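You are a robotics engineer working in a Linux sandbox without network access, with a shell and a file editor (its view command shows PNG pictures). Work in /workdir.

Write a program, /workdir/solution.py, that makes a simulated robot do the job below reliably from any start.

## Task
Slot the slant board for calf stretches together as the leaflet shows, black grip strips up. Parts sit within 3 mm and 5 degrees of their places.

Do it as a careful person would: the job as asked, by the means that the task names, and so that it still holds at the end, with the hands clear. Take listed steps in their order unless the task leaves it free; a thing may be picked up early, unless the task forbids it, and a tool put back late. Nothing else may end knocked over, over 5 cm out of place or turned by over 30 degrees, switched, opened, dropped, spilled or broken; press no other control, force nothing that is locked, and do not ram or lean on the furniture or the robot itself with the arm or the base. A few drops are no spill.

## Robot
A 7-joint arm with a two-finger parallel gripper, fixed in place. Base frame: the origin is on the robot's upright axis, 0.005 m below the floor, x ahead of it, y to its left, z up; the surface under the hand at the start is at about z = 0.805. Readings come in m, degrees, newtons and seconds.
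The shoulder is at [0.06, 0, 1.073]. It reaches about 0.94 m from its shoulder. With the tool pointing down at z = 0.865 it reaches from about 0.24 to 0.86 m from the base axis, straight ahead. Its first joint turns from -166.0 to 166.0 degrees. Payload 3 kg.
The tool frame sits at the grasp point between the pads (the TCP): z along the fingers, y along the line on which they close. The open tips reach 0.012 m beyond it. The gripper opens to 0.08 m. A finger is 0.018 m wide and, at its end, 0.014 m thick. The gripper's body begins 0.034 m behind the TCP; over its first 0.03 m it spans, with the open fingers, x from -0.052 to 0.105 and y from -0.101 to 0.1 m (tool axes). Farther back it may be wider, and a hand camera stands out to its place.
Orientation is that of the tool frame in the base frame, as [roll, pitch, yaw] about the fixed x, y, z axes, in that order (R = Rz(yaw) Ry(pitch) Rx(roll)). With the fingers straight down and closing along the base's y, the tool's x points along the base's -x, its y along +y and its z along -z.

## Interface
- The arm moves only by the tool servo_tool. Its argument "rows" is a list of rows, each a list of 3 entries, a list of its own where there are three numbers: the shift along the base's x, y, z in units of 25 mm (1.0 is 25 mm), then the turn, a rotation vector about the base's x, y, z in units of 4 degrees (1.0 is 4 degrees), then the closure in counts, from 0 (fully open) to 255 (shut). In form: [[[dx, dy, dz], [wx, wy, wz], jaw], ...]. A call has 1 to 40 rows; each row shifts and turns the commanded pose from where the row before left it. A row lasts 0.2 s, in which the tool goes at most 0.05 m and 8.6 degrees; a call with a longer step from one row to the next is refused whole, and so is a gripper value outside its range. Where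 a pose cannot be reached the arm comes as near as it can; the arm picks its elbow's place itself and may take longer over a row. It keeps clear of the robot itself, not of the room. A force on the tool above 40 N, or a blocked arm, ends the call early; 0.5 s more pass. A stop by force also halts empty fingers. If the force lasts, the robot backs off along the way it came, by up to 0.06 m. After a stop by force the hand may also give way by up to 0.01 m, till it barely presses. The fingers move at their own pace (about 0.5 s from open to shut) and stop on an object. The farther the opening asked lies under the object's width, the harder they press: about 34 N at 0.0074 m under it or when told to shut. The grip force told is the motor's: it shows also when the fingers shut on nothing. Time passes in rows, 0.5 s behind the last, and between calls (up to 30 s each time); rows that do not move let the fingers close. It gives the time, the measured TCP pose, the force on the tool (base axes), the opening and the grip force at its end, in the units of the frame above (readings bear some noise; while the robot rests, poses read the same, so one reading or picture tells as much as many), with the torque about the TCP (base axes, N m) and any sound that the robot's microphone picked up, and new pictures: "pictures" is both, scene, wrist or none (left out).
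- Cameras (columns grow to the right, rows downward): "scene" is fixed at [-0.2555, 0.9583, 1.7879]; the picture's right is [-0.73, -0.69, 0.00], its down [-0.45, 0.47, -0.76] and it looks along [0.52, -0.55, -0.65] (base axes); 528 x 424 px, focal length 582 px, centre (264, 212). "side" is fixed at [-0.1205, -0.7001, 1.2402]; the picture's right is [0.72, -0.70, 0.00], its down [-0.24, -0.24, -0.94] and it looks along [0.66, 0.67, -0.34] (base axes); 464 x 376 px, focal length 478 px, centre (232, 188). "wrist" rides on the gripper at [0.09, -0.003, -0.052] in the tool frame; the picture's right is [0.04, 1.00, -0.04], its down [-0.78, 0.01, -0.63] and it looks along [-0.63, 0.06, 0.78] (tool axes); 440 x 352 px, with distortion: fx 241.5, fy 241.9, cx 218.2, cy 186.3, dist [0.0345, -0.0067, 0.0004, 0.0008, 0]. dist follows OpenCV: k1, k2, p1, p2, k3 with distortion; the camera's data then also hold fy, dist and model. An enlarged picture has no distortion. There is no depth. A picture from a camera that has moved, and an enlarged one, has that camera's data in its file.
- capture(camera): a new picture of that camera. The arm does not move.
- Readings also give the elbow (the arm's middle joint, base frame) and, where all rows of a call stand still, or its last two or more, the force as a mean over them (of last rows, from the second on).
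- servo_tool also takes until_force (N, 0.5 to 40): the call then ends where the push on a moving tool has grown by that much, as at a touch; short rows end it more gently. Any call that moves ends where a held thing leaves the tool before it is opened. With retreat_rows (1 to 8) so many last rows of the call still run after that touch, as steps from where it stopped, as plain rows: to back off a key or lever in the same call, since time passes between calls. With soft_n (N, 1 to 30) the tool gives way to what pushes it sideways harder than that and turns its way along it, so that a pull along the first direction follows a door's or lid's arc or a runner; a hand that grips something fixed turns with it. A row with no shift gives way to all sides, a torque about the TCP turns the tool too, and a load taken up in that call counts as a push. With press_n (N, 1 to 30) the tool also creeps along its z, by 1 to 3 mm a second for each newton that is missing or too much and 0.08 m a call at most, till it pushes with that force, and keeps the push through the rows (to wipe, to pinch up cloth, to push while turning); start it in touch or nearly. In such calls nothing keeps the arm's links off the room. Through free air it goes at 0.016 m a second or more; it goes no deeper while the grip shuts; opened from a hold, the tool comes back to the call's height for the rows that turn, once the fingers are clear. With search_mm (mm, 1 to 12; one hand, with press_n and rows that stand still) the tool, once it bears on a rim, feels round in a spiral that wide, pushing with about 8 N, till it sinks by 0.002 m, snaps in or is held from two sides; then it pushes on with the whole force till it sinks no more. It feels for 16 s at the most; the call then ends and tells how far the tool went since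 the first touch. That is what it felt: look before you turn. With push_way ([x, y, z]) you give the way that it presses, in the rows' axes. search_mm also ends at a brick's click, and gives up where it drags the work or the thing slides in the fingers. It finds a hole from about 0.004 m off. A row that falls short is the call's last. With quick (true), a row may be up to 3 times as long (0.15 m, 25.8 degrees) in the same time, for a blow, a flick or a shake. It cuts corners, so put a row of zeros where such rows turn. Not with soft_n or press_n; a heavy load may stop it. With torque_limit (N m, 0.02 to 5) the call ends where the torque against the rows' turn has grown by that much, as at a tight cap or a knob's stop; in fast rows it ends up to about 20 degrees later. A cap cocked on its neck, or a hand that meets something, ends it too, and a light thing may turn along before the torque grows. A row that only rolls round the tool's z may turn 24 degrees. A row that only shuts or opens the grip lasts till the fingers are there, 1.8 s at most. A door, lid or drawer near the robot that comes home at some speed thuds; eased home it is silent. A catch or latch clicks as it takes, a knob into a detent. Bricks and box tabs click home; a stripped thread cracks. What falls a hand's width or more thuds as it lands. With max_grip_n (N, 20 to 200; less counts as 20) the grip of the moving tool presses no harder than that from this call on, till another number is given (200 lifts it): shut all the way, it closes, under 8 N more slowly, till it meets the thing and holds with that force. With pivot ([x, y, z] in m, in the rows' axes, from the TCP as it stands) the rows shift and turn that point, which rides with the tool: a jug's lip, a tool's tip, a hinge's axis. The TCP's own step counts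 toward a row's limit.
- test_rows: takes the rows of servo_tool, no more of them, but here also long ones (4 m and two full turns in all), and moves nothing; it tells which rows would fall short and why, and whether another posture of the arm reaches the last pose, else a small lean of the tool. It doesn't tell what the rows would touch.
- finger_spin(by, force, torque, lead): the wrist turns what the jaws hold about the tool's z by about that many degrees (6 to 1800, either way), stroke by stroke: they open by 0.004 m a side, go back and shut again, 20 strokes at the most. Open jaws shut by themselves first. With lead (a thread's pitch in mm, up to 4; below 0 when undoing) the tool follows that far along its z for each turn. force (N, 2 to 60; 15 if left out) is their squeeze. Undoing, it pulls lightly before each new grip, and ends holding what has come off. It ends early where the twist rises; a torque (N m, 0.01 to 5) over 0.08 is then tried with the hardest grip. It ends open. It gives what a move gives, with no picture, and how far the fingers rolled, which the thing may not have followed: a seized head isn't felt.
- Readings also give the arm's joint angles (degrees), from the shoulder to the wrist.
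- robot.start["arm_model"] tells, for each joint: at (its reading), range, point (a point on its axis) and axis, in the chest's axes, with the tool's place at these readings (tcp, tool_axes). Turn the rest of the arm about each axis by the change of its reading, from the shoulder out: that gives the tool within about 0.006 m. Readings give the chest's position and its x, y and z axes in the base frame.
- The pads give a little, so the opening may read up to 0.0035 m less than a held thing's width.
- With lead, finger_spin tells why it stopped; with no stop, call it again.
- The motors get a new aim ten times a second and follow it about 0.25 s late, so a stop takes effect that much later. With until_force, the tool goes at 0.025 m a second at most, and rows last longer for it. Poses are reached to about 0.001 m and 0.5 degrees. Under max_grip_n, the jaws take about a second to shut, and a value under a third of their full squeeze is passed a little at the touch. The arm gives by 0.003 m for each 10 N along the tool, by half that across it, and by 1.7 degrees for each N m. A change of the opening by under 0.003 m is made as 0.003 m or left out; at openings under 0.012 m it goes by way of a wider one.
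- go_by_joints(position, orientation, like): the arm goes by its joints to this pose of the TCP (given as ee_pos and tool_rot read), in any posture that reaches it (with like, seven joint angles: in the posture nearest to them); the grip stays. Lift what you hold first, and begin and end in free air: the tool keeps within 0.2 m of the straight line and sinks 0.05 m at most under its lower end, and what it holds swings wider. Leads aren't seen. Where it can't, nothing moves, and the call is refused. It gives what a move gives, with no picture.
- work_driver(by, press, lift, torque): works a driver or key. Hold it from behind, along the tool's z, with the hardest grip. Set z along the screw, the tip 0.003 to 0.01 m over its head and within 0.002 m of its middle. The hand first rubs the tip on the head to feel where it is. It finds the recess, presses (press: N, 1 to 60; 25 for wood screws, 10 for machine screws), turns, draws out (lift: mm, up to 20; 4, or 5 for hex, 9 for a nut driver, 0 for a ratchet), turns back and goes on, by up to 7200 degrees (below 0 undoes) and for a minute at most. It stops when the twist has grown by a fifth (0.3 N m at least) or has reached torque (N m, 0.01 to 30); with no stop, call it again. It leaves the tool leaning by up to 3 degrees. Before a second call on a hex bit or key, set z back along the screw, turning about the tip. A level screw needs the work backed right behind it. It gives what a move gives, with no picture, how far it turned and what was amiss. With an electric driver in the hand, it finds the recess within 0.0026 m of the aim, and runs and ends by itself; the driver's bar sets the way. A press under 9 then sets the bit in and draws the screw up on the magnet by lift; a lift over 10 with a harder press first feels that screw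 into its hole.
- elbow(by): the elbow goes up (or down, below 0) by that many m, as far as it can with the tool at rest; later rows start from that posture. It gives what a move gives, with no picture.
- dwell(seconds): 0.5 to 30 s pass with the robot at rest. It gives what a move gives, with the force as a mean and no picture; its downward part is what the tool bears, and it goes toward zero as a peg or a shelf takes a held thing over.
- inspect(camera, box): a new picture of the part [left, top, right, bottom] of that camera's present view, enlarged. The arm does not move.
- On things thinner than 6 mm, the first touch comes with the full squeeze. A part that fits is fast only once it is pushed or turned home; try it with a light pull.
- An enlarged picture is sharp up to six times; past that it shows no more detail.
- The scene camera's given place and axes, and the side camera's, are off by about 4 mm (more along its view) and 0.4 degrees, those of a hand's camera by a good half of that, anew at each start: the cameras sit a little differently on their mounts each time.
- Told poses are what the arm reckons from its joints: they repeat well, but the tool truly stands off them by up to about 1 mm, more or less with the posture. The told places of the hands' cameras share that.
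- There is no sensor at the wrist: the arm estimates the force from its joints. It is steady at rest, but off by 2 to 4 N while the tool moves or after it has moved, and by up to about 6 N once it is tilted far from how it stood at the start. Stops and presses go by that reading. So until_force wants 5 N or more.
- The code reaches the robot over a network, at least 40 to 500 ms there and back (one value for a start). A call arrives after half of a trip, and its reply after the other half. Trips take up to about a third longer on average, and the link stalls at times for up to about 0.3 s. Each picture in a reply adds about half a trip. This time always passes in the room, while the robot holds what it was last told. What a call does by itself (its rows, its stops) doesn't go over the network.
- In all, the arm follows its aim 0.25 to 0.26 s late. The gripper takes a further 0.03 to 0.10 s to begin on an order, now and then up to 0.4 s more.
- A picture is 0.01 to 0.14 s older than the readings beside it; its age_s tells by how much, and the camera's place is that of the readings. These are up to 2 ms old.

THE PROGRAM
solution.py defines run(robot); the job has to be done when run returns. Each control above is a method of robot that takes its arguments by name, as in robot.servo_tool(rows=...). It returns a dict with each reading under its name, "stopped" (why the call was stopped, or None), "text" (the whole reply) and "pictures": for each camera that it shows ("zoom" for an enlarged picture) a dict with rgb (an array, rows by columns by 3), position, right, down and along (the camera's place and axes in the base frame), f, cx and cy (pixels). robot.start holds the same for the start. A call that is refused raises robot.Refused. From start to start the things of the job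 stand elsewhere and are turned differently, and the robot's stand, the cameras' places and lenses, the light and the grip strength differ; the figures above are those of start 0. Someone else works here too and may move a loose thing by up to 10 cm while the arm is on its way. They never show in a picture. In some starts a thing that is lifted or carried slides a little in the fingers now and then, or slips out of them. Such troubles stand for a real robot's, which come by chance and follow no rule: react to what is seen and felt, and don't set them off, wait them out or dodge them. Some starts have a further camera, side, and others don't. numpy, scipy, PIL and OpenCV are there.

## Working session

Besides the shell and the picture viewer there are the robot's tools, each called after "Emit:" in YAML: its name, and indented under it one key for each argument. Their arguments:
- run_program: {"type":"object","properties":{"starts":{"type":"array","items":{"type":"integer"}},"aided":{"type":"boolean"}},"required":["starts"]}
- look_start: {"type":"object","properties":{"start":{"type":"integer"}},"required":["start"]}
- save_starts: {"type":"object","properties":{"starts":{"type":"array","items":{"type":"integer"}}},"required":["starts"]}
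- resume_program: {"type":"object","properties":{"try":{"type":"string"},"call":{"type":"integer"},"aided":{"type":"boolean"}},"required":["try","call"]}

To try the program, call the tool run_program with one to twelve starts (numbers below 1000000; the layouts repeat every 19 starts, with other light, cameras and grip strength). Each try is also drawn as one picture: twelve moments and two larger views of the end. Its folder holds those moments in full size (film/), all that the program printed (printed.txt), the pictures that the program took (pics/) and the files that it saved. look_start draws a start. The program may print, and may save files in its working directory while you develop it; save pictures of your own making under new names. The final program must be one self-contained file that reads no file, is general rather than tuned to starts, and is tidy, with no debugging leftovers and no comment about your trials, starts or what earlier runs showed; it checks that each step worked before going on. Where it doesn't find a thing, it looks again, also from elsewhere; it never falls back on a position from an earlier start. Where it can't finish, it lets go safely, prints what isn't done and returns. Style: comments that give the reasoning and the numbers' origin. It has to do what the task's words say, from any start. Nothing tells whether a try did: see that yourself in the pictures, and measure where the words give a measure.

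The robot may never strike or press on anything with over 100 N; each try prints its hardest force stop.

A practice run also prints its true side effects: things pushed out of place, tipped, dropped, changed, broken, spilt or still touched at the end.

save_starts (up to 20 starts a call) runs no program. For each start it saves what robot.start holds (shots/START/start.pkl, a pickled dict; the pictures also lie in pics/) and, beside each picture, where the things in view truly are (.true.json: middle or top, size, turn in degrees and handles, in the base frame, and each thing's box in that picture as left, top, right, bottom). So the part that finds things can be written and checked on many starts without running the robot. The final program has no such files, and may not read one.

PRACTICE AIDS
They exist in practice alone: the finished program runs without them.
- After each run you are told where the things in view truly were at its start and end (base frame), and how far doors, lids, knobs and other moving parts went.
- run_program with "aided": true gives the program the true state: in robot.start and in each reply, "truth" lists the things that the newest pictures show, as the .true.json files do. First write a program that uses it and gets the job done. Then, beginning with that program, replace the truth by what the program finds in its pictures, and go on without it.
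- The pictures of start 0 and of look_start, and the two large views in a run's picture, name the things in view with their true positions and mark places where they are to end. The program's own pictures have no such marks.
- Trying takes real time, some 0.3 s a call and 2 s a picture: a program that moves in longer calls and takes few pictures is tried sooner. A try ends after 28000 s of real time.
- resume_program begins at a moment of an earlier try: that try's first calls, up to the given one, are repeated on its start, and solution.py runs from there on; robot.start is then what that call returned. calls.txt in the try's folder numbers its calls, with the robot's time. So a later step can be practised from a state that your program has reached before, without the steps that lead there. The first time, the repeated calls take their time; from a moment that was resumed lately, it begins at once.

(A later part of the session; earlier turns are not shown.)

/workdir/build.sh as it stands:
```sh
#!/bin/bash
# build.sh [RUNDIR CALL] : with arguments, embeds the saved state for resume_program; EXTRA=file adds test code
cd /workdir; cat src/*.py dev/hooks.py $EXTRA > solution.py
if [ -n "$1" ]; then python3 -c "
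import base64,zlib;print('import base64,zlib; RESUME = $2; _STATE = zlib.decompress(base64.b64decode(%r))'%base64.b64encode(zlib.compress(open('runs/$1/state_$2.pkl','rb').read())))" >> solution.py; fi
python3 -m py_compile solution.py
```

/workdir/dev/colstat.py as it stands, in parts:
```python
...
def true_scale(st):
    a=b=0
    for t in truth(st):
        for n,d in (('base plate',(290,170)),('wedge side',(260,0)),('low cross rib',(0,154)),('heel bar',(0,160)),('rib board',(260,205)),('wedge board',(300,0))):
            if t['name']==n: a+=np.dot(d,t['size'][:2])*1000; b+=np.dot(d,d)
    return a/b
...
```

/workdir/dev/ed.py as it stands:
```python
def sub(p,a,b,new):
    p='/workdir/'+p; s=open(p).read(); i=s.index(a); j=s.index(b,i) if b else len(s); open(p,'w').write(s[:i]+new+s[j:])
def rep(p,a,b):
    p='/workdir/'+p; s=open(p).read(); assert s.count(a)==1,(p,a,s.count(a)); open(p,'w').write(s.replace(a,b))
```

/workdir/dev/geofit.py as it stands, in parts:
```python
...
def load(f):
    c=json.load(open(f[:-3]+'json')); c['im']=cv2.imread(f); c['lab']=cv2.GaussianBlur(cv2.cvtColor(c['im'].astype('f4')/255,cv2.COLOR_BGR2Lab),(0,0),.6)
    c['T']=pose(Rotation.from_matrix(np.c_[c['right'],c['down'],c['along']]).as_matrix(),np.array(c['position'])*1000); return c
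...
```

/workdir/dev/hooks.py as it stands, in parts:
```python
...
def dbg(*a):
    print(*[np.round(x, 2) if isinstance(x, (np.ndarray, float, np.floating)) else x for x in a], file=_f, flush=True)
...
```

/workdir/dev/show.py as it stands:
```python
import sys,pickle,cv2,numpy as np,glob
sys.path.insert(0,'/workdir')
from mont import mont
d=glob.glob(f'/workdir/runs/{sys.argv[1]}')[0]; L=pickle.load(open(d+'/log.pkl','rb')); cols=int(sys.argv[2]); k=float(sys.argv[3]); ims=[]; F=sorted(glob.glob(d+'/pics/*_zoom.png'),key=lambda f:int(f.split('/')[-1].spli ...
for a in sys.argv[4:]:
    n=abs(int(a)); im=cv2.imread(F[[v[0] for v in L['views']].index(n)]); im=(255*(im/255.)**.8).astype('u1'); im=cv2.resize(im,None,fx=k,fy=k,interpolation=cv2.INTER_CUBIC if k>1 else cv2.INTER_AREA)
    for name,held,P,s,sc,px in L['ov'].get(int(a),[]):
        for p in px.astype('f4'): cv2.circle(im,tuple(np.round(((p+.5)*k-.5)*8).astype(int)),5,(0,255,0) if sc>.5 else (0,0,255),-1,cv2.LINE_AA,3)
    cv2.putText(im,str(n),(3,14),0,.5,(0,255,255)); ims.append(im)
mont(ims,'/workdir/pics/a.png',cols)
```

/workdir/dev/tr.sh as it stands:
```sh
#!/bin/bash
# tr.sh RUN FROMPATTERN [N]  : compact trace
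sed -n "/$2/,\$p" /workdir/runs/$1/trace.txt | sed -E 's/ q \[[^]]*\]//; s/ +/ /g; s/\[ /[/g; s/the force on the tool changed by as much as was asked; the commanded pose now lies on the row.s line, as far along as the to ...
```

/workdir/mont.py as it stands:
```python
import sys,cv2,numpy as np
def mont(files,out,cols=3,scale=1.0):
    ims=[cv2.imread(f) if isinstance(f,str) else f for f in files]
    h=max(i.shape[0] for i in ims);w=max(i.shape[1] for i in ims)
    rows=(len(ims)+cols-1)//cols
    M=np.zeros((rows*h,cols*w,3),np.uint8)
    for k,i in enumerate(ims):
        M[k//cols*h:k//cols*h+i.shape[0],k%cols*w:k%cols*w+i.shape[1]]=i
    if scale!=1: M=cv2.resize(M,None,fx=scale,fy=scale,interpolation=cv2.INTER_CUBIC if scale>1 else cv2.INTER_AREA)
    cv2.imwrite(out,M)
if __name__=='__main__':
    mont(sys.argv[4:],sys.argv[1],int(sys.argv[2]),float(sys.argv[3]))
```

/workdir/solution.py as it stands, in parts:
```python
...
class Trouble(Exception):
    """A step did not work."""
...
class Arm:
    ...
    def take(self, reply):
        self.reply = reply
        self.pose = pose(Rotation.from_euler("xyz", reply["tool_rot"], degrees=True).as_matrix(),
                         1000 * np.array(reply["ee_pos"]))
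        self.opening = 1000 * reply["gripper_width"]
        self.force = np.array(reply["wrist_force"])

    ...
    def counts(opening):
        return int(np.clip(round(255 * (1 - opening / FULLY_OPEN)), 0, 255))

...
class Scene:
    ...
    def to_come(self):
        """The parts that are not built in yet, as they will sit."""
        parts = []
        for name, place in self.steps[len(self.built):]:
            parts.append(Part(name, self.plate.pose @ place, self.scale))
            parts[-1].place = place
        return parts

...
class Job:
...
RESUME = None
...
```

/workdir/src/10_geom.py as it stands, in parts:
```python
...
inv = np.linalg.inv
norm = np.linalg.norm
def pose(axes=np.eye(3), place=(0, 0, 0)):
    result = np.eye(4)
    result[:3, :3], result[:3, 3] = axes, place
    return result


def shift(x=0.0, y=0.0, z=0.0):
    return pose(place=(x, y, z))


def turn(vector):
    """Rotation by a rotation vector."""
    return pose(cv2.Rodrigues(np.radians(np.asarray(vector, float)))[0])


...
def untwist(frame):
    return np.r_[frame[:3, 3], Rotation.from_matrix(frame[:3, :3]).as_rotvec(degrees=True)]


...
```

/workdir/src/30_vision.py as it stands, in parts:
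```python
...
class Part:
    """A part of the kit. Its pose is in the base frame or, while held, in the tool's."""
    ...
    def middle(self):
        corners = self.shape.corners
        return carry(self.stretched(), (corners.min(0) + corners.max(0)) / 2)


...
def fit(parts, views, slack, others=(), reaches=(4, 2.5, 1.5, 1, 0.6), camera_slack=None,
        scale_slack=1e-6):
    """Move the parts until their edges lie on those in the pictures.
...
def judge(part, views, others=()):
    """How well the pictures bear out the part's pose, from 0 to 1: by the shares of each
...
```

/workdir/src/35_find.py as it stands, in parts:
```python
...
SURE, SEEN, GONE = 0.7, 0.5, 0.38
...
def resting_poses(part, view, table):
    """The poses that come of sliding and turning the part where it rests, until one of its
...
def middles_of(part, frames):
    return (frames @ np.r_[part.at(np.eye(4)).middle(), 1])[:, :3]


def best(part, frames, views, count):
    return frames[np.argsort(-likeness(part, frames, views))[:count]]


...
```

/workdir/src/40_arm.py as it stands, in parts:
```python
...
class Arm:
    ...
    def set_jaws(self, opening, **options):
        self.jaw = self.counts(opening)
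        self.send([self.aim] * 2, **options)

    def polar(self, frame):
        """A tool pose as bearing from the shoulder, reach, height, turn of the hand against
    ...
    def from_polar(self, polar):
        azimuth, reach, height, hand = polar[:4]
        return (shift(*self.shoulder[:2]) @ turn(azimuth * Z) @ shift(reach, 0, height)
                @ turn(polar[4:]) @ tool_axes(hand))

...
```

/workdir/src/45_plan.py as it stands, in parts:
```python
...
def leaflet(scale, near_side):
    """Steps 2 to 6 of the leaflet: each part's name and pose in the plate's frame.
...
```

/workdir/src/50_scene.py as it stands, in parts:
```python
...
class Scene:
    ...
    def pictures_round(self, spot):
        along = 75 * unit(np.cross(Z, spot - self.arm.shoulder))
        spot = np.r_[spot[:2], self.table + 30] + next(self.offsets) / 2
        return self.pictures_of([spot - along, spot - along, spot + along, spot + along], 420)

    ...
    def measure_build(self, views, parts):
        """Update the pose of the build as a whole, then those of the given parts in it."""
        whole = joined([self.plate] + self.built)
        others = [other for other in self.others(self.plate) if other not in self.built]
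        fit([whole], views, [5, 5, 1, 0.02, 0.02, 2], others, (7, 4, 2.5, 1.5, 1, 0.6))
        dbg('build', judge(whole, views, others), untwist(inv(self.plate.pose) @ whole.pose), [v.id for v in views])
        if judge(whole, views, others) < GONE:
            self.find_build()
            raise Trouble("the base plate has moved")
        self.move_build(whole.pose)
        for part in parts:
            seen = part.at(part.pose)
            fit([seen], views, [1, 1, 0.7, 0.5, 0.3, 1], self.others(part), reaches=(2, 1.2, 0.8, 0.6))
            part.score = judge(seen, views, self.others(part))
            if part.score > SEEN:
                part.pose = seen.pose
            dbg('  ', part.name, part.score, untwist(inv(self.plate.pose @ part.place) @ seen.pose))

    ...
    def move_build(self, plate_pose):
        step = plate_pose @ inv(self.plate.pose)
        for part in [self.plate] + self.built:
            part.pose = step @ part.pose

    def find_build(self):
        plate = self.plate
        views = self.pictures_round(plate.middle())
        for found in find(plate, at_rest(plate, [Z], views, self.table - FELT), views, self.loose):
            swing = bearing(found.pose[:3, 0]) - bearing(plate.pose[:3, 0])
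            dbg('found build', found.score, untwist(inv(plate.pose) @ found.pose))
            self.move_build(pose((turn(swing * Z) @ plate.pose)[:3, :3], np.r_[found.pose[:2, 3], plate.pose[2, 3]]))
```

View /workdir/runs/015_start16/film.png

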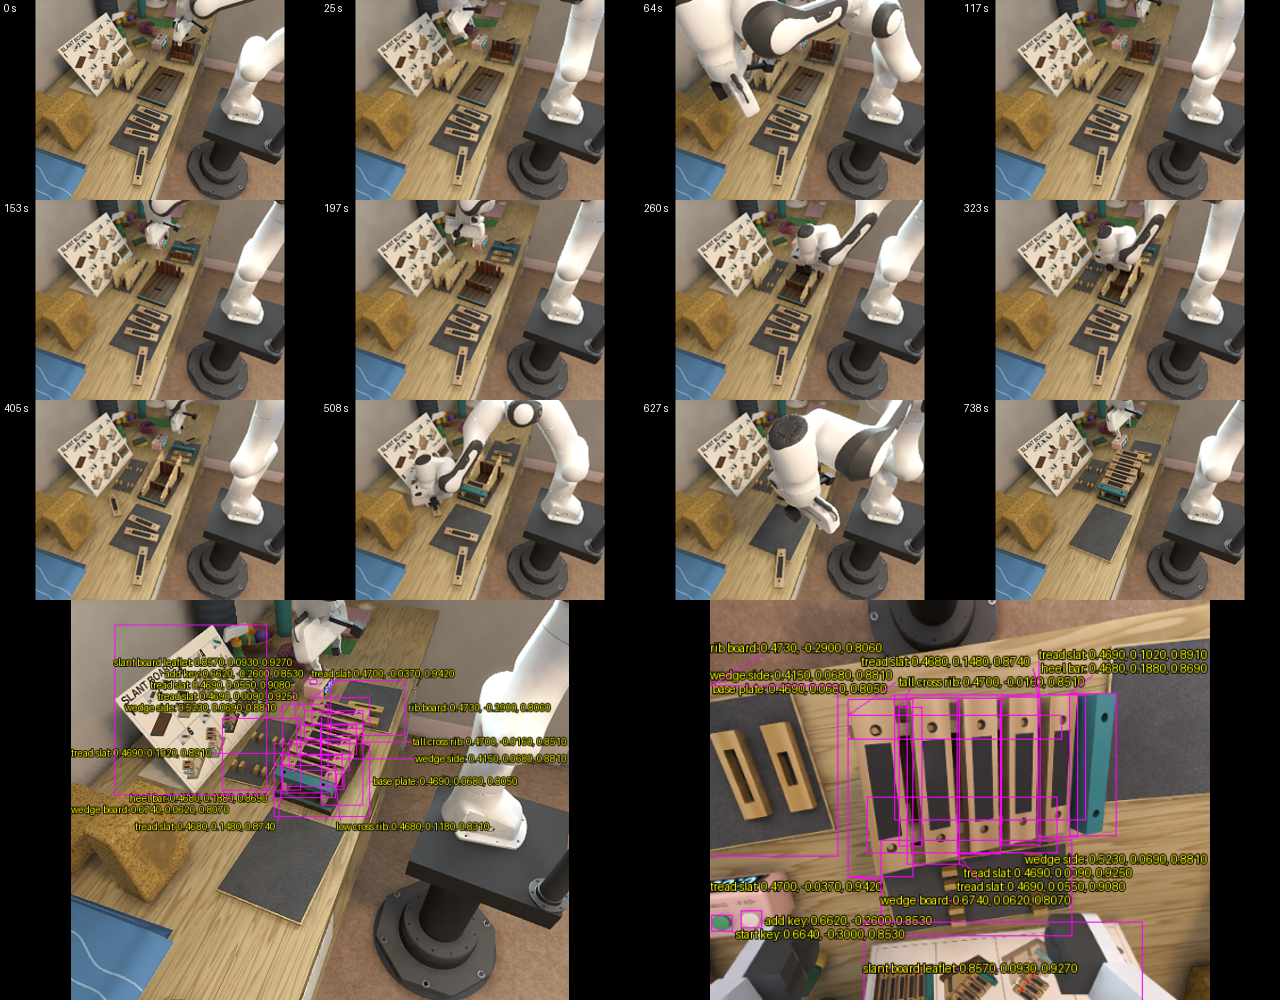

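```bash
cd /workdir && cat > dev/sum.sh <<'EOF'
#!/bin/bash
# sum.sh RUN [regex] : events only
grep -E "^(${2:-TROUBLE|SLID|found build|found .* False|Traceback|real})" /workdir/runs/$1/trace.txt | sed -E 's/ +/ /g; s/\[ /[/g' | cut -c1-${3:-170}
EOF
chmod +x dev/sum.sh; dev/sum.sh 015_start16 'TROUBLE|SLID|found|grip|real|=====' 150
```

```text
===== tall rib 0 32 cpu 5
found tall rib True 0.74 [467.57 -255.3 854.05] -173.3 0.12 [34, 36, 38, 40, 42, 44, 46, 48, 50, 52, 54, 56]
found heel bar True 0.74 [479.71 -293.3 821.13] 7.28 0.37 [34, 36, 38, 40, 42, 44, 46, 48, 50, 52, 54, 56]
found low rib True 0.7 [459.97 -191.27 833.62] 6.77 0.35 [34, 36, 38, 40, 42, 44, 46, 48, 50, 52, 54, 56]
found slat True 0.8 [421.95 284.08 812.12] 179.29 1.28 [34, 36, 38, 40, 42, 44, 46, 48, 50, 52, 54, 56]
found slat True 0.79 [412.94 412.45 812.06] 9.24 0.91 [34, 36, 38, 40, 42, 44, 46, 48, 50, 52, 54, 56]
found slat True 0.78 [345.66 540.2 808.56] 108.01 4.62 [34, 36, 38, 40, 42, 44, 46, 48, 50, 52, 54, 56]
found slat True 0.78 [474.39 -433.6 809.5 ] 65.16 4.71 [34, 36, 38, 40, 42, 44, 46, 48, 50, 52, 54, 56]
found slat True 0.78 [432.76 350.26 812.32] 178.99 0.12 [34, 36, 38, 40, 42, 44, 46, 48, 50, 52, 54, 56]
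found wedge True 0.72 [639.09 58.35 869.31] 96.54 0.41 [34, 36, 38, 40, 42, 44, 46, 48, 50, 52, 54, 56]
found wedge True 0.67 [707.77 65.92 868.34] 96.51 0.16 [34, 36, 38, 40, 42, 44, 46, 48, 50, 52, 54, 56]
grip tall rib [0. 0. 13. 0. 0. 0.] roll 0 w 11.86 27.86 324.51 [-32.06 481.08 888.14 38.8 -0.13 0.21 0. ] None
===== tall rib 0 held 65 cpu 32
===== tall rib 0 82 cpu 33
===== low rib 1 86 cpu 33
grip low rib [0. 0. 13. 0. 0. 180.] roll 0 w 11.86 27.86 362.63 [-25.56 443.63 849.06 32.34 0.02 0.1 0. ] None
===== low rib 1 held 95 cpu 33
===== low rib 1 112 cpu 34
===== wedge 2 116 cpu 34
grip wedge [-0. -0. 13. 0. 0. 0.] roll 0 w 11.86 27.86 222.53 [8.14 581.99 878.19 -91.66 19.94 -0.52 0. ] None
===== wedge 2 held 125 cpu 34
===== wedge 2 150 cpu 35
===== wedge 3 154 cpu 35
grip wedge [-0. -0. 13. 0. 0. 0.] roll 0 w 11.86 27.86 153.81 [7.96 651.09 878.33 -91.48 19.9 -0.5 0. ] None
===== wedge 3 held 163 cpu 36
===== wedge 3 186 cpu 36
===== heel bar 4 190 cpu 37
grip slat [-21.96 -0. 2.61 0. 0. -0. ] roll 0.0 w 35.57 51.57 325.53 [36.48 477.69 816.53 -37.24 -0. 0.19 0. ] (array([628., 308., 802.]), array([0., 
===== heel bar 4 held 223 cpu 42
===== heel bar 4 230 cpu 42
grip heel bar [0. -0. 6. 0. 0. 180.] roll 0 w 25.69 41.69 292.71 [-34.94 512.49 830.33 42.2 -0.01 0.09 0. ] None
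===== heel bar 4 held 239 cpu 42
===== heel bar 4 256 cpu 43
===== slat 5 260 cpu 43
grip slat [0. 0. -3. 0. 0. 0.] roll 0 w 35.57 51.57 292.43 [43.21 511.41 822.66 -44.25 0.16 0.28 0. ] None
===== slat 5 held 269 cpu 43
===== slat 5 296 cpu 44
===== slat 6 300 cpu 44
grip slat [0. 0. -3. 0. 0. 180.] roll 0 w 35.57 51.57 156.55 [28.53 647.27 812.99 106.73 -0.03 0.2 0. ] None
===== slat 6 held 309 cpu 45
SLID 0.91 [0.44 0.08 4.14 -0. -0.22 0. ]
===== slat 6 334 cpu 45
===== slat 7 338 cpu 46
grip slat [0. 0. -3. 0. 0. 180.] roll 0 w 35.57 51.57 261.74 [49.45 542.71 821.78 -40.24 -0.04 0.12 0. ] None
===== slat 7 held 347 cpu 46
===== slat 7 372 cpu 47
===== slat 8 376 cpu 47
grip slat [0. 0. -3. 0. 0. 180.] roll 0 w 35.57 51.57 179.77 [62.17 611.5 819.66 45.89 -2.43 3.86 0. ] None
===== slat 8 held 386 cpu 47
TROUBLE the part has slipped out of the fingers
===== slat 8 390 cpu 47
found slat True 0.76 [342.51 549.82 806.89] 113.87 4.97 [392, 394, 396, 398]
grip slat [0. 0. -3. 0. 0. 180.] roll 0 w 35.57 51.57 174.83 [62.87 618.08 818.84 51.15 -2.3 3.39 0. ] None
===== slat 8 held 407 cpu 49
===== slat 8 432 cpu 50
===== slat 9 436 cpu 50
grip slat [0. 0. -3. 0. 0. 0.] roll 0 w 35.57 51.57 192.13 [-46.36 600.45 819.91 -68.51 3.35 3.47 0. ] None
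===== slat 9 held 445 cpu 51
===== slat 9 470 cpu 51
real 804.39 cpu 51.93
```

```bash
cd /workdir/dev && cat > chk.py <<'EOF'
# stdin lines: start  plate x y z yaw  then x y z of low, tall, wedge, wedge, heel, 5 slats (mm, from the tool's reply)
from colstat import *
exec(open('/workdir/src/30_vision.py').read()); exec(open('/workdir/src/45_plan.py').read())
for line in sys.stdin:
    a=list(map(float,line.split())); P=shift(*a[1:4])@turn(a[4]*Z); Q=np.reshape(a[5:],(-1,3)); names=['low rib','tall rib','wedge','wedge','heel bar']+['slat']*5; out=[]
    for s in np.arange(.9,1.1,.002):
        for dy in (-.4,0,.4):   # yaw is rounded to a degree
            M=[(n,Part(n,P@turn(dy*Z)@shift(z=10*s)@f,s).middle()) for n,f in leaflet(s,1)]
            e=[min(norm(m-q) for n,m in M if n==name) for name,q in zip(names,Q)]; out.append((norm(e),s,e))
    _,s,e=min(out); print(int(a[0]),'scale %.3f (layout %.3f)'%(s,true_scale(int(a[0]))),np.round(e,1),'OK' if max(e)<3 else 'BAD')
EOF
python3 chk.py <<'EOF'
16 469 68 805 -90 468 118 831 470 -16 851 415 68 881 523 69 881 468 188 869 469 9 925 469 55 908 468 148 874 469 102 891 470 -37 942
14 451 465 813 -48 417 504 841 511 400 861 409 427 893 494 504 893 367 559 881 461 455 922 428 491 904 395 527 886 527 383 957 494 419 939
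4 597 147 819 -88 596 197 846 600 61 866 542 145 896 653 149 896 592 269 885 598 134 924 596 181 907 594 228 890 602 39 959 600 86 941
EOF
cd ..; dev/sum.sh 015_start4; dev/sum.sh 015_start14; for r in 015_start4 015_start14 015_start16; do for k in 'track' 'hold' 'build' 'refresh'; do echo -n "$k: "; grep "^$k" runs/$r/trace.txt | sed -E 's/^[a-z ]+ ([0-9.]+).*/\1/' | sort -n | head -8 | tr '\n' ' '; echo; done; done; dev/tr.sh 015_start14 '===== wedge 3' 22 220
```

```text
16 scale 0.986 (layout 0.988) [1.1 0.5 0.9 1.  1.  1.1 0.7 1.2 1.4 1.3] OK
14 scale 1.040 (layout 1.039) [1.2 0.6 0.9 1.1 1.4 0.7 0.6 0.5 1.  1. ] OK
4 scale 1.008 (layout 1.005) [1.2 0.7 0.5 0.7 0.5 1.1 0.8 0.5 0.8 0.8] OK
TROUBLE the slat is not where it was seen
real 876.56 cpu 55.14
real 762.36 cpu 52.42
track: 0.04 0.84 0.85 0.86 0.86 0.87 0.87 0.89 
hold: 0.62 0.72 0.73 0.74 0.74 0.75 0.76 0.77 
build: 0.63 0.69 0.73 0.74 0.74 0.76 0.79 0.81 
refresh: 0.84 0.88 0.9 0.92 0.93 0.94 0.96 0.98 
track: 0.73 0.74 0.79 0.84 0.85 0.85 0.86 0.87 
hold: 0.73 0.76 0.79 0.79 0.81 0.82 0.83 0.83 
build: 0.69 0.79 0.8 0.8 0.82 0.82 0.84 0.85 
refresh: 0.88 0.89 0.9 0.9 0.94 0.97 
track: 0.83 0.83 0.83 0.83 0.84 0.84 0.85 0.85 
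hold: 0.28 0.73 0.77 0.79 0.8 0.82 0.84 0.85 
build: 0.73 0.75 0.76 0.77 0.77 0.78 0.81 0.82 
refresh: 0.88 0.89 0.95 0.97 0.97 0.97 0.98 
===== wedge 3 152 cpu 37
 #153 t260 32 [584.6 544.4 1031.8] F [-0.2, 0.2, 0.4] w 79.4 0.0 lag [-0.3 0.9 0.4] [0.3 -0. 0. ]
 #155 t262 6 [650.6 592.2 1055.6] F [-0.3, -1.0, 0.0] w 79.4 0.0 lag [-0.1 0.3 1.4] [0.2 0.1 -0.2]
track wedge 0.87 [-0.26 -0.07 0.21 0.04 0.05 0.07] [154, 156]
grip wedge [0. -0. 13. 0. 0. 0.] roll -10 w 12.45 28.45 8.21 [47.58 838.27 889.82 -99.37 18.11 -12.37 0. ] None
 #157 t264 8 [629.2 602.3 932.3] F [0.3, -0.2, 1.2] w 28.5 0.1 lag [-0.2 -0.3 0.7] [0.1 -0.1 -0.1]
track wedge 0.79 [0.08 -0.15 -0.11 -0.08 0.02 0.01] [158]
 #159 t267 10 {'until_force': 9} [625.2 619.6 889.6] F [-1.0, 0.5, -0.4] w 28.5 0.0 lag [-0.3 0.5 -0.1] [-0.1 -0. -0.1]
 #160 t268 2 [624.8 619.3 890.7] F [0.5, 2.9, 1.1] w 12.5 38.6 lag [-0.7 0.2 1. ] [-0.4 0.3 -0.1]
 #161 t269 3 [625.3 619.7 920.4] F [0.0, -0.9, -2.1] w 12.5 37.8 lag [-0.2 0.4 0.7] [-0.1 -0. -0.1]
===== wedge 3 held 161 cpu 38
 #162 t278 38 [510.6 483.5 1117.1] F [-0.7, 0.1, -0.1] w 12.5 38.1 lag [-0.2 0.3 1. ] [0.1 -0.2 -0.2]
hold 0.87 [0.87] [-0.06 -0.02 0.27 0.01 -0.16 -0.01] [163]
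 #164 t279 6 [481.3 456.8 1009.1] F [-1.0, -0.4, -0.5] w 12.5 38.0 lag [-0.2 0.7 -0.6] [-0. -0.3 -0.2]
 #166 t281 4 [540.4 511. 1009.6] F [-1.6, -0.2, 0.0] w 12.5 38.3 lag [-0.3 1.1 -0. ] [-0.1 -0.1 0.2]
build 0.82 [-0.04 0.18 0.56 0. -0.01 -0.01] [165, 167]
 tall rib 0.84 [-0.09 -0.01 -0.28 0.15 -0.09 0.12]
 low rib 0.81 [-0.06 -0.16 -0.25 0.35 0.08 -0.65]
 #168 t282 2 [510.5 484.4 1029.7] F [-1.4, -0.8, -0.5] w 12.5 37.6 lag [-0.8 1. -0.5] [-0.1 -0. -0.1]
 #169 t283 2 [510.5 484.4 1012.1] F [-1.5, -1.4, 0.4] w 12.5 37.3 lag [-0.8 1. -0.1] [-0.1 -0. -0.1]
hold 0.89 [0.91, 0.86, 0.88] [-0.23 0.13 0.47 0.07 0.44 -0.03] [170, 171, 172]
 #173 t284 2 {'until_force': 12} [510.8 484.4 1003.4] F [-1.1, -1.2, -0.1] w 12.5 37.9 lag [-0.2 0.8 -0. ] [0.2 0.2 -0.1]
```

```bash
cd /workdir && cat > dev/drop.py <<'EOF'
# drop.py start:step:fraction[:last_step] ...  builds a test solution.py that lets the part of that step fall on its way
import sys,pickle,os
cfg={}
for a in sys.argv[1:]:
    v=a.split(':'); s=pickle.load(open(f'/workdir/shots/{v[0]}/start.pkl','rb'))
    cfg[round(float(sum(s['pictures']['scene']['position'])),3)]=(int(v[1]),float(v[2]),int(v[3]) if len(v)>3 else int(v[1]))
open('/tmp/x_drop.py','w').write('''
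_CFG = %r
_hover = Scene.hover; _done = []
def _cfg(r): return _CFG[round(float(sum(r.start['pictures']['scene']['position'])), 3)]
def _h(self, goal):
    k, frac, last = _cfg(self.arm.robot)
    if _done or len(self.built) != k or self.held.name != self.to_come()[0].name: return _hover(self, goal)
    _done.append(1); arm = self.arm; spy = arm.robot
    class Q:
        def servo_tool(s, rows):
            n = int(len(rows) * frac); rows = rows[:n + 2]
            for r in rows[n - 1:]: r[2] = arm.counts(arm.opening + 4)
            arm.robot = spy; arm.take(spy.servo_tool(rows=rows)); arm.aim = arm.pose
            raise Trouble('TEST DROP')
    arm.robot = Q(); _hover(self, goal)
Scene.hover = _h
_s1 = Job.step
def _one(self):
    if not RESUME: self.last = _cfg(self.arm.robot)[2]
    _s1(self)
    if len(self.scene.built) > self.last: self.scene.steps = self.scene.steps[:len(self.scene.built)]
Job.step = _one
'''%cfg)
os.system('EXTRA=/tmp/x_drop.py /workdir/build.sh')
EOF
python3 dev/drop.py 0:0:0.9 11:1:0.5 3:2:0.8
```

```text
(no output)
```

Emit:
run_program:
  starts: [0,11,3]

```text
start 0: the program ran to its end; ended at 216 s after 109 calls; force stops 0; side effects: none; picture: runs/016_start0/film.png
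truly, at the start (base frame, m): base plate middle [0.5, 0.128, 0.816], turned -78.0 degrees; low cross rib middle [0.499, -0.103, 0.846], turned 99.0 degrees; tall cross rib middle [0.509, -0.17, 0.867], turned 99.0 degrees; wedge side middle [0.653, 0.158, 0.884], turned 98.0 degrees; wedge side middle [0.726, 0.168, 0.884], turned 98.0 degrees; heel bar middle [0.505, -0.254, 0.832], turned 76.0 degrees; tread slat middle [0.444, 0.531, 0.822], turned 90.0 degrees; tread slat middle [0.443, 0.47, 0.822], turned 83.0 degrees; tread slat middle [0.41, 0.38, 0.822], turned -102.0 degrees; tread slat middle [0.453, 0.637, 0.814], turned -86.0 degrees; tread slat middle [0.556, -0.426, 0.814], turned -78.0 degrees; rib board middle [0.515, -0.207, 0.817], turned -81.0 degrees; add key middle [0.703, -0.217, 0.864], slid to -0.0 (shut 0.0, open 0.002); start key middle [0.707, -0.257, 0.864], slid to -0.0 (shut 0.0, open 0.002); clear key middle [0.712, -0.296, 0.864], slid to -0.0 (shut 0.0, open 0.002); hold timer middle [0.702, -0.257, 0.834], turned -84.0 degrees
truly, at the end (base frame, m): base plate middle [0.5, 0.128, 0.816], turned -78.0 degrees; low cross rib middle [0.499, -0.103, 0.846], turned 99.0 degrees; tall cross rib middle [0.519, 0.041, 0.865], turned 101.0 degrees; wedge side middle [0.653, 0.158, 0.884], turned 98.0 degrees; wedge side middle [0.726, 0.168, 0.884], turned 98.0 degrees; heel bar middle [0.505, -0.254, 0.832], turned 76.0 degrees; tread slat middle [0.444, 0.531, 0.822], turned 90.0 degrees; tread slat middle [0.443, 0.47, 0.822], turned 83.0 degrees; tread slat middle [0.41, 0.38, 0.822], turned -102.0 degrees; tread slat middle [0.453, 0.637, 0.814], turned -86.0 degrees; tread slat middle [0.556, -0.426, 0.814], turned -78.0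 degrees; wedge board middle [0.69, 0.163, 0.818], turned -82.0 degrees; rib board middle [0.515, -0.207, 0.817], turned -81.0 degrees; middle bench drawer middle [0.55, 0.124, 0.674], slid to 0.0359 (shut 0.0, open 0.36); slant board leaflet middle [0.89, 0.153, 0.938], turned -81.0 degrees; add key middle [0.703, -0.217, 0.864], slid to -0.0 (shut 0.0, open 0.002)
truly, parts that move: add key slides from 0 (shut) to 2 (open) mm: -0 at the start, -0 to -0 on the way, -0 at the end; start key slides from 0 (shut) to 2 (open) mm: -0 at the start, -0 to -0 on the way, -0 at the end; clear key slides from 0 (shut) to 2 (open) mm: -0 at the start, -0 to -0 on the way, -0 at the end; mat spray trigger turns from 0 (shut) to 20 (open) degrees: -0 at the start, -0 to -0 on the way, -0 at the end; middle bench drawer slides from 0 (shut) to 360 (open) mm: 35.9 at the start, 35.9 to 35.9 on the way, 35.9 at the end
TEST DROP

start 11: the program ran to its end; ended at 256 s after 139 calls; force stops 0; side effects: none; picture: runs/016_start11/film.png
truly, at the start (base frame, m): base plate middle [0.381, 0.291, 0.809], turned 127.0 degrees; low cross rib middle [0.52, 0.14, 0.837], turned 137.0 degrees; tall cross rib middle [0.567, 0.096, 0.857], turned 137.0 degrees; wedge side middle [0.525, 0.383, 0.873], turned 133.0 degrees; wedge side middle [0.575, 0.431, 0.873], turned 133.0 degrees; heel bar middle [0.639, 0.05, 0.823], turned -38.0 degrees; tread slat middle [0.072, 0.599, 0.815], turned 102.0 degrees; tread slat middle [0.164, 0.559, 0.815], turned 137.0 degrees; tread slat middle [0.195, 0.511, 0.815], turned 136.0 degrees; tread slat middle [0.247, 0.477, 0.815], turned 128.0 degrees; tread slat middle [0.762, -0.092, 0.807], turned -41.0 degrees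; tread board middle [0.176, 0.545, 0.803], turned -44.0 degrees; wedge board middle [0.55, 0.407, 0.811], turned -47.0 degrees
truly, at the end (base frame, m): base plate middle [0.381, 0.291, 0.809], turned 127.0 degrees; low cross rib middle [0.411, 0.252, 0.835], turned 127.0 degrees; tall cross rib middle [0.33, 0.358, 0.855], turned 127.0 degrees; wedge side middle [0.525, 0.383, 0.873], turned 133.0 degrees; wedge side middle [0.575, 0.431, 0.873], turned 133.0 degrees; heel bar middle [0.639, 0.05, 0.823], turned -38.0 degrees; tread slat middle [0.072, 0.599, 0.815], turned 102.0 degrees; tread slat middle [0.164, 0.559, 0.815], turned 137.0 degrees; tread slat middle [0.195, 0.511, 0.815], turned 136.0 degrees; tread slat middle [0.247, 0.477, 0.815], turned 128.0 degrees; tread slat middle [0.762, -0.092, 0.807], turned -41.0 degrees; wedge board middle [0.55, 0.407, 0.811], turned -47.0 degrees; middle bench drawer middle [0.458, 0.366, 0.667], slid to 0.0 (shut 0.0, open 0.36); rib board middle [0.592, 0.073, 0.81], turned -43.0 degrees; tread board middle [0.176, 0.545, 0.803], turned -44.0 degrees; slant board leaflet middle [0.689, 0.559, 0.931], turned -48.0 degrees
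truly, parts that move: add key slides from 0 (shut) to 2 (open) mm: -0 at the start, -0 to -0 on the way, -0 at the end; start key slides from 0 (shut) to 2 (open) mm: -0 at the start, -0 to -0 on the way, -0 at the end; mat spray trigger turns from 0 (shut) to 20 (open) degrees: -0 at the start, -0 to -0 on the way, -0 at the end; clear key slides from 0 (shut) to 2 (open) mm: -0 at the start, -0 to -0 on the way, -0 at the end; middle bench drawer slides from 0 (shut) to 360 (open) mm: 0 at the start, 0 to 0 on the way, 0 at the end
TEST DROP

start 3: the program ran to its end; ended at 432 s after 225 calls; force stops 0; side effects: sb rib tall is still touched; picture: runs/016_start3/film.png
truly, at the start (base frame, m): base plate middle [0.385, 0.385, 0.804], turned -68.0 degrees; low cross rib middle [0.516, 0.232, 0.832], turned -57.0 degrees; tall cross rib middle [0.543, 0.206, 0.849], turned 125.0 degrees; wedge side middle [0.521, 0.474, 0.866], turned 122.0 degrees; wedge side middle [0.571, 0.519, 0.866], turned 122.0 degrees; heel bar middle [0.547, 0.104, 0.819], turned -52.0 degrees; tread slat middle [0.091, 0.801, 0.807], turned 42.0 degrees; tread slat middle [0.172, 0.685, 0.81], turned 142.0 degrees; tread slat middle [0.191, 0.609, 0.81], turned -56.0 degrees; tread slat middle [0.244, 0.575, 0.81], turned 132.0 degrees; tread slat middle [0.612, 0.058, 0.81], turned -62.0 degrees; rib board middle [0.571, 0.154, 0.805], turned -55.0 degrees
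truly, at the end (base frame, m): base plate middle [0.344, 0.388, 0.804], turned -68.0 degrees; low cross rib middle [0.516, 0.232, 0.832], turned -57.0 degrees; tall cross rib middle [0.331, 0.458, 1.148], turned 149.0 degrees; wedge side middle [0.521, 0.474, 0.866], turned 122.0 degrees; wedge side middle [0.571, 0.519, 0.866], turned 122.0 degrees; heel bar middle [0.547, 0.104, 0.819], turned -52.0 degrees; tread slat middle [0.091, 0.801, 0.807], turned 42.0 degrees; tread slat middle [0.172, 0.685, 0.81], turned 142.0 degrees; tread slat middle [0.191, 0.609, 0.81], turned -56.0 degrees; tread slat middle [0.244, 0.575, 0.81], turned 132.0 degrees; tread slat middle [0.612, 0.058, 0.81], turned -62.0 degrees; wedge board middle [0.543, 0.502, 0.806], turned -58.0 degrees; tread board middle [0.19, 0.647, 0.799], turned -56.0 degrees
truly, parts that move: clear key slides from 0 (shut) to 2 (open) mm: -0 at the start, -0 to -0 on the way, -0 at the end; middle bench drawer slides from 0 (shut) to 360 (open) mm: 0 at the start, 0 to 0 on the way, 0 at the end; add key slides from 0 (shut) to 2 (open) mm: -0 at the start, -0 to -0 on the way, -0 at the end; start key slides from 0 (shut) to 2 (open) mm: -0 at the start, -0 to -0 on the way, -0 at the end; mat spray trigger turns from 0 (shut) to 20 (open) degrees: -0 at the start, -0 to -0 on the way, -0 at the end
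the base plate has moved
the base plate has moved
the base plate has moved
the base plate has moved
the base plate has moved
the base plate has moved
the base plate has moved
the base plate has moved
```

```bash
cd /workdir && dev/sum.sh 016_start3 'TROUBLE|SLID|found b|build|hold|grip|real|=====|plate|camera' 150 | head -24; for r in 0 11; do dev/tr.sh 016_start$r 'TROUBLE' 60 | grep -E '^(found|grip|real)' | cut -c1-130; done
```

```text
plates [(0.81, array([385., 386., 813.]), 0.9524460791784415)]
plate [0.95, 0.89, 0.96, 0.96, 0.93, 0.9, 0.93] [384.48 385.31 812.88 0.03 0.03 -68.22] 95.05 [0.63 -0.9 1.16 -0.05 -0.04 0.06]
plate 0.95 [384.54 385.36 813.64 0.04 0.04 -68.26] 95.1 [0.55 -0.36 0.29 -0.01 -0.04 0.1 ]
camera scene 0.95 [-0.08 0.13 -3.8 -0.43 0.15 0.13] 15
camera side 0.92 [-1.23 -1.2 -6.46 -0.06 -0.22 0.14] 16
===== tall rib 0 32 cpu 8
grip tall rib [0. 0. 13. 0. 0. 180.] roll 0 w 11.41 27.41 281.67 [23.17 525.23 881.61 11.77 0.05 -0.05 0. ] None
===== tall rib 0 held 65 cpu 35
hold 0.86 [0.86] [0.22 0.02 0.05 -0. 0.14 0. ] [67]
build 0.14 [-0.7 -1.12 -0.21 -0. -0. -0.53] [69, 71]
TROUBLE the base plate has moved
===== tall rib 0 held 81 cpu 39
hold 0.81 [0.81] [-0.22 0.1 0.3 -0.03 -0.03 -0.02] [83]
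build 0.14 [1.12 -0.16 0.1 0. -0. -0.29] [85, 87]
TROUBLE the base plate has moved
===== tall rib 0 held 97 cpu 43
hold 0.73 [0.73] [0.09 -0.06 -0.46 0.02 0.01 0.02] [99]
build 0.16 [-1.21 -0.55 -0.16 0. -0. -0.21] [101, 103]
TROUBLE the base plate has moved
===== tall rib 0 held 113 cpu 47
hold 0.8 [0.8] [-0.34 -0.05 0.19 0.01 0.03 0. ] [115]
===== tall rib 0 120 cpu 47
grip tall rib [0. 0. 13. 0. 0. 180.] roll 0 w 11.41 27.41 157.0 [-6.55 649.17 873.75 -38.64 0.14 0.21 0. ] None
===== tall rib 0 held 129 cpu 47
found tall rib True 0.72 [525.81 -1.51 877.41] -168.46 0.18 [71, 73, 75, 77]
grip tall rib [0. -0. 13. 0. 0. 0.] roll 0 w 12.61 28.61 337.73 [-0.2 465.94 915.43 11.69 -0.09 0.03 0. ] None
real 234.09 cpu 36.97
found low rib True 0.64 [520.16 140.36 838.04] 47.17 0.33 [103, 105, 107, 109]
grip low rib [0. -0. 13. 0. 0. 180.] roll 0 w 11.86 27.86 325.67 [16.97 480.82 854.12 30.19 0.01 0.09 0. ] None
real 292.34 cpu 43.55
```

```bash
cd /workdir && python3 dev/show.py 016_start3 3 0.9 69 71 73 75 77 79; dev/tr.sh 016_start0 'held 65' 8 200
```

```text
===== tall rib 0 held 65 cpu 34
 #66 t147 12 [518.6 41.8 1089.3] F [-1.2, -1.2, 0.1] w 16.4 0.0 heard: thud
TROUBLE TEST DROP
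 #67 t148 3 [518.6 41.5 1089. ] F [-1.5, -1.1, -0.3] w 0.0 26.3 lag [0. -0.3 -0.3] [0.1 0.1 0. ]
 #68 t150 2 [518.7 41.5 1089. ] F [-1.5, -1.1, -0.4] w 10.1 0.0 lag [0.1 -0.3 -0.3] [0.1 0.1 0. ]
 #69 t152 6 [518.7 41.4 1134.2] F [-1.1, -1.0, -1.3] w 10.1 0.1 lag [0.3 -0.3 -0.1] [0.1 0.1 0. ]
===== tall rib 0 69 cpu 34
 #70 t154 7 [515.3 -0.3 1168.7] F [-1.4, -0.2, 0.3] w 80.1 0.0 lag [1. -0.6 -0.5] [-0.2 0.2 0. ]
```

View /workdir/pics/a.png

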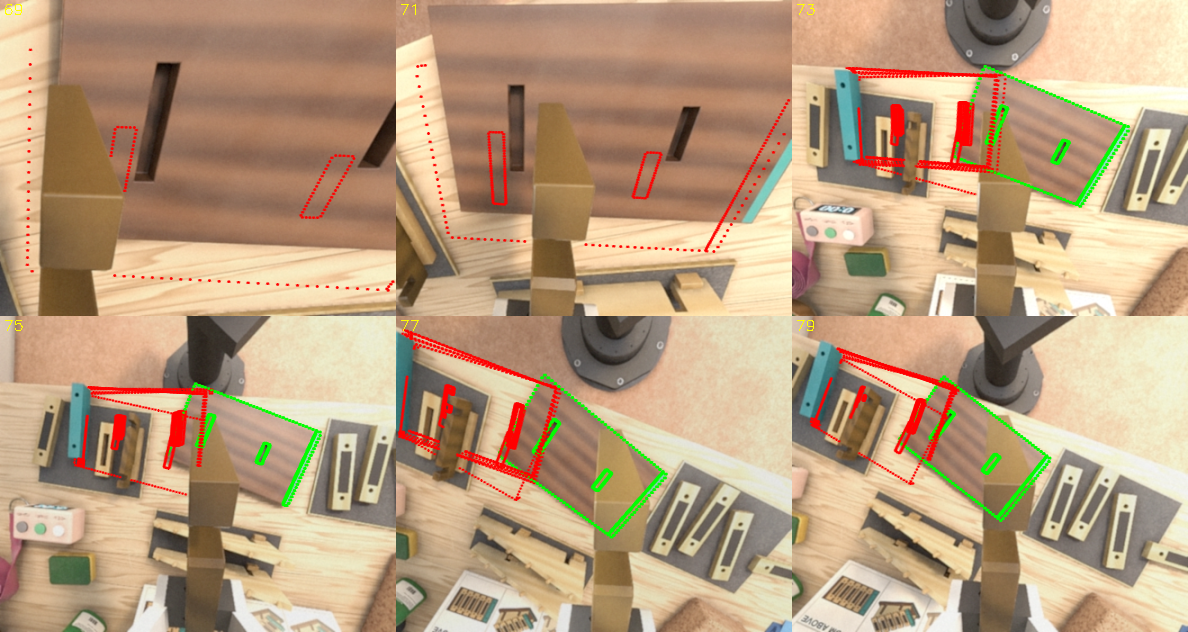

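```bash
cd /workdir/dev && python3 - <<'EOF'
from ed import *
sub('src/50_scene.py','    def find_build(self):',None,'''    def find_build(self, whole):
        """Find the plate, with all that is on it, after it has been pushed across the desk."""
        plate, others = self.plate, [self.held] if self.held else []
        views = self.pictures_round(plate.middle())
        rough = np.concatenate([resting_poses(plate, view, self.table) for view in views])
        rough = best(plate, rough[norm(middles_of(plate, rough) - plate.middle(), axis=1) < 200], views, 2000)
        # First in line is where it was, for the alarm may have been false.
        rough, most = np.r_[[plate.pose], rough], GONE
        for _ in range(12):
            if len(rough):
                whole.pose = rough[0]
                rough = rough[norm(rough[:, :3, 3] - whole.pose[:3, 3], axis=1) > 8]
                fit([whole], views, [8, 8, 1, 0.02, 0.02, 3], others, (10, 7, 4, 2.5, 1.5, 1))
                dbg('found build', judge(whole, views, others), untwist(inv(plate.pose) @ whole.pose))
                if judge(whole, views, others) > most:
                    most = judge(whole, views, others)
                    self.move_build(whole.pose)
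''')
rep('src/50_scene.py','self.find_build()','self.find_build(whole)')
sub('dev/drop.py',"    _done.append(1)","Scene.hover = _h","""    _done.append(1); arm = self.arm; a, b = arm.polar(arm.aim), arm.polar(goal)
    _hover(self, arm.from_polar(a + frac * (b - a)) @ turn(roll * X))
    arm.set_jaws(arm.opening + 14); arm.set_jaws(0)
    raise Trouble('TEST DROP')
""")
rep('dev/drop.py',"(int(v[1]),float(v[2]),int(v[3]) if len(v)>3 else int(v[1]))","(int(v[1]),float(v[2]),int(v[4]) if len(v)>4 else int(v[1]),float(v[3]))")
rep('dev/drop.py',"k, frac, last = ","k, frac, last, roll = ")
rep('dev/drop.py',"fraction[:last_step]","fraction:roll[:last_step]")
EOF
cd .. && python3 dev/drop.py 0:0:1.1:20 11:1:0.45:-20 3:2:0.8:20
```

```text
(no output)
```

Emit:
run_program:
  starts: [0,11,3]

```text
start 0: the program ran to its end; ended at 679 s after 277 calls; force stops 0; side effects: none; picture: runs/017_start0/film.png
truly, at the start (base frame, m): base plate middle [0.5, 0.128, 0.816], turned -78.0 degrees; low cross rib middle [0.499, -0.103, 0.846], turned 99.0 degrees; tall cross rib middle [0.509, -0.17, 0.867], turned 99.0 degrees; wedge side middle [0.653, 0.158, 0.884], turned 98.0 degrees; wedge side middle [0.726, 0.168, 0.884], turned 98.0 degrees; heel bar middle [0.505, -0.254, 0.832], turned 76.0 degrees; tread slat middle [0.444, 0.531, 0.822], turned 90.0 degrees; tread slat middle [0.443, 0.47, 0.822], turned 83.0 degrees; tread slat middle [0.41, 0.38, 0.822], turned -102.0 degrees; tread slat middle [0.453, 0.637, 0.814], turned -86.0 degrees; tread slat middle [0.556, -0.426, 0.814], turned -78.0 degrees; rib board middle [0.515, -0.207, 0.817], turned -81.0 degrees; add key middle [0.703, -0.217, 0.864], slid to -0.0 (shut 0.0, open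 0.002); start key middle [0.707, -0.257, 0.864], slid to -0.0 (shut 0.0, open 0.002); clear key middle [0.712, -0.296, 0.864], slid to -0.0 (shut 0.0, open 0.002); hold timer middle [0.702, -0.257, 0.834], turned -84.0 degrees
truly, at the end (base frame, m): base plate middle [0.5, 0.128, 0.816], turned -78.0 degrees; low cross rib middle [0.541, -0.551, 0.836], turned -120.0 degrees; tall cross rib middle [0.655, -0.131, 0.817], turned -171.0 degrees; wedge side middle [0.653, 0.158, 0.884], turned 98.0 degrees; wedge side middle [0.726, 0.168, 0.884], turned 98.0 degrees; heel bar middle [0.505, -0.254, 0.832], turned 76.0 degrees; tread slat middle [0.444, 0.531, 0.822], turned 90.0 degrees; tread slat middle [0.443, 0.47, 0.822], turned 83.0 degrees; tread slat middle [0.41, 0.38, 0.822], turned -102.0 degrees; tread slat middle [0.453, 0.637, 0.814], turned -86.0 degrees; tread slat middle [0.556, -0.426, 0.814], turned -78.0 degrees
truly, parts that move: add key slides from 0 (shut) to 2 (open) mm: -0 at the start, -0 to -0 on the way, -0 at the end; start key slides from 0 (shut) to 2 (open) mm: -0 at the start, -0 to -0 on the way, -0 at the end; clear key slides from 0 (shut) to 2 (open) mm: -0 at the start, -0 to -0 on the way, -0 at the end; mat spray trigger turns from 0 (shut) to 20 (open) degrees: -0 at the start, -0 to -0 on the way, -0 at the end; middle bench drawer slides from 0 (shut) to 360 (open) mm: 35.9 at the start, 35.9 to 35.9 on the way, 35.9 at the end; right bench drawer slides from 0 (shut) to 360 (open) mm: 0 at the start, 0 to 0 on the way, 0 at the end
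TEST DROP
no tall rib is to be had
no tall rib is to be had
no tall rib is to be had
no tall rib is to be had
no tall rib is to be had
no tall rib is to be had
no tall rib is to be had

start 11: the program ran to its end; ended at 569 s after 317 calls; force stops 0; side effects: none; picture: runs/017_start11/film.png
truly, at the start (base frame, m): base plate middle [0.381, 0.291, 0.809], turned 127.0 degrees; low cross rib middle [0.52, 0.14, 0.837], turned 137.0 degrees; tall cross rib middle [0.567, 0.096, 0.857], turned 137.0 degrees; wedge side middle [0.525, 0.383, 0.873], turned 133.0 degrees; wedge side middle [0.575, 0.431, 0.873], turned 133.0 degrees; heel bar middle [0.639, 0.05, 0.823], turned -38.0 degrees; tread slat middle [0.072, 0.599, 0.815], turned 102.0 degrees; tread slat middle [0.164, 0.559, 0.815], turned 137.0 degrees; tread slat middle [0.195, 0.511, 0.815], turned 136.0 degrees; tread slat middle [0.247, 0.477, 0.815], turned 128.0 degrees; tread slat middle [0.762, -0.092, 0.807], turned -41.0 degrees; tread board middle [0.176, 0.545, 0.803], turned -44.0 degrees; wedge board middle [0.55, 0.407, 0.811], turned -47.0 degrees
truly, at the end (base frame, m): base plate middle [0.381, 0.291, 0.809], turned 127.0 degrees; low cross rib middle [0.951, -0.35, 0.827], turned 46.0 degrees; tall cross rib middle [0.33, 0.358, 0.855], turned 127.0 degrees; wedge side middle [0.525, 0.383, 0.873], turned 133.0 degrees; wedge side middle [0.575, 0.431, 0.873], turned 133.0 degrees; heel bar middle [0.639, 0.05, 0.823], turned -38.0 degrees; tread slat middle [0.072, 0.599, 0.815], turned 102.0 degrees; tread slat middle [0.164, 0.559, 0.815], turned 137.0 degrees; tread slat middle [0.195, 0.511, 0.815], turned 136.0 degrees; tread slat middle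 [0.247, 0.477, 0.815], turned 128.0 degrees; tread slat middle [0.762, -0.092, 0.807], turned -41.0 degrees
truly, parts that move: add key slides from 0 (shut) to 2 (open) mm: -0 at the start, -0 to -0 on the way, -0 at the end; start key slides from 0 (shut) to 2 (open) mm: -0 at the start, -0 to -0 on the way, -0 at the end; mat spray trigger turns from 0 (shut) to 20 (open) degrees: -0 at the start, -0 to -0 on the way, -0 at the end; clear key slides from 0 (shut) to 2 (open) mm: -0 at the start, -0 to -0 on the way, -0 at the end; middle bench drawer slides from 0 (shut) to 360 (open) mm: 0 at the start, 0 to 0 on the way, 0 at the end; right bench drawer slides from 0 (shut) to 360 (open) mm: 0 at the start, 0 to 0 on the way, 0 at the end
TEST DROP
the low rib is not where it was seen
the part has slipped out of the fingers
no low rib is to be had
no low rib is to be had
no low rib is to be had
no low rib is to be had
no low rib is to be had

start 3: the program did not end by itself; ended at 267 s after 139 calls; force stops 0; side effects: none; picture: runs/017_start3/film.png
truly, at the start (base frame, m): base plate middle [0.385, 0.385, 0.804], turned -68.0 degrees; low cross rib middle [0.516, 0.232, 0.832], turned -57.0 degrees; tall cross rib middle [0.543, 0.206, 0.849], turned 125.0 degrees; wedge side middle [0.521, 0.474, 0.866], turned 122.0 degrees; wedge side middle [0.571, 0.519, 0.866], turned 122.0 degrees; heel bar middle [0.547, 0.104, 0.819], turned -52.0 degrees; tread slat middle [0.091, 0.801, 0.807], turned 42.0 degrees; tread slat middle [0.172, 0.685, 0.81], turned 142.0 degrees; tread slat middle [0.191, 0.609, 0.81], turned -56.0 degrees; tread slat middle [0.244, 0.575, 0.81], turned 132.0 degrees; tread slat middle [0.612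, 0.058, 0.81], turned -62.0 degrees; rib board middle [0.571, 0.154, 0.805], turned -55.0 degrees
truly, at the end (base frame, m): base plate middle [0.384, 0.385, 0.804], turned -68.0 degrees; low cross rib middle [0.367, 0.429, 0.83], turned -69.0 degrees; tall cross rib middle [0.415, 0.307, 0.849], turned 112.0 degrees; wedge side middle [0.526, 0.417, 0.837], turned -62.0 degrees; wedge side middle [0.571, 0.519, 0.866], turned 122.0 degrees; heel bar middle [0.547, 0.104, 0.819], turned -52.0 degrees; tread slat middle [0.091, 0.801, 0.807], turned 42.0 degrees; tread slat middle [0.172, 0.685, 0.81], turned 142.0 degrees; tread slat middle [0.191, 0.609, 0.81], turned -56.0 degrees; tread slat middle [0.244, 0.575, 0.81], turned 132.0 degrees; tread slat middle [0.612, 0.058, 0.81], turned -62.0 degrees; wedge board middle [0.543, 0.502, 0.806], turned -58.0 degrees; slant board leaflet middle [0.667, 0.677, 0.927], turned -53.0 degrees; add key middle [0.733, 0.238, 0.854], slid to -0.0 (shut 0.0, open 0.002); mat spray trigger middle [0.888, 0.389, 0.975], turned to -0.0 degrees (shut 0.0, open 20.0); rib board middle [0.571, 0.154, 0.805], turned -55.0 degrees
truly, parts that move: clear key slides from 0 (shut) to 2 (open) mm: -0 at the start, -0 to -0 on the way, -0 at the end; middle bench drawer slides from 0 (shut) to 360 (open) mm: 0 at the start, 0 to 0 on the way, 0 at the end; add key slides from 0 (shut) to 2 (open) mm: -0 at the start, -0 to -0 on the way, -0 at the end; start key slides from 0 (shut) to 2 (open) mm: -0 at the start, -0 to -0 on the way, -0 at the end; mat spray trigger turns from 0 (shut) to 20 (open) degrees: -0 at the start, -0 to -0 on the way, -0 at the end
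TEST DROP
```

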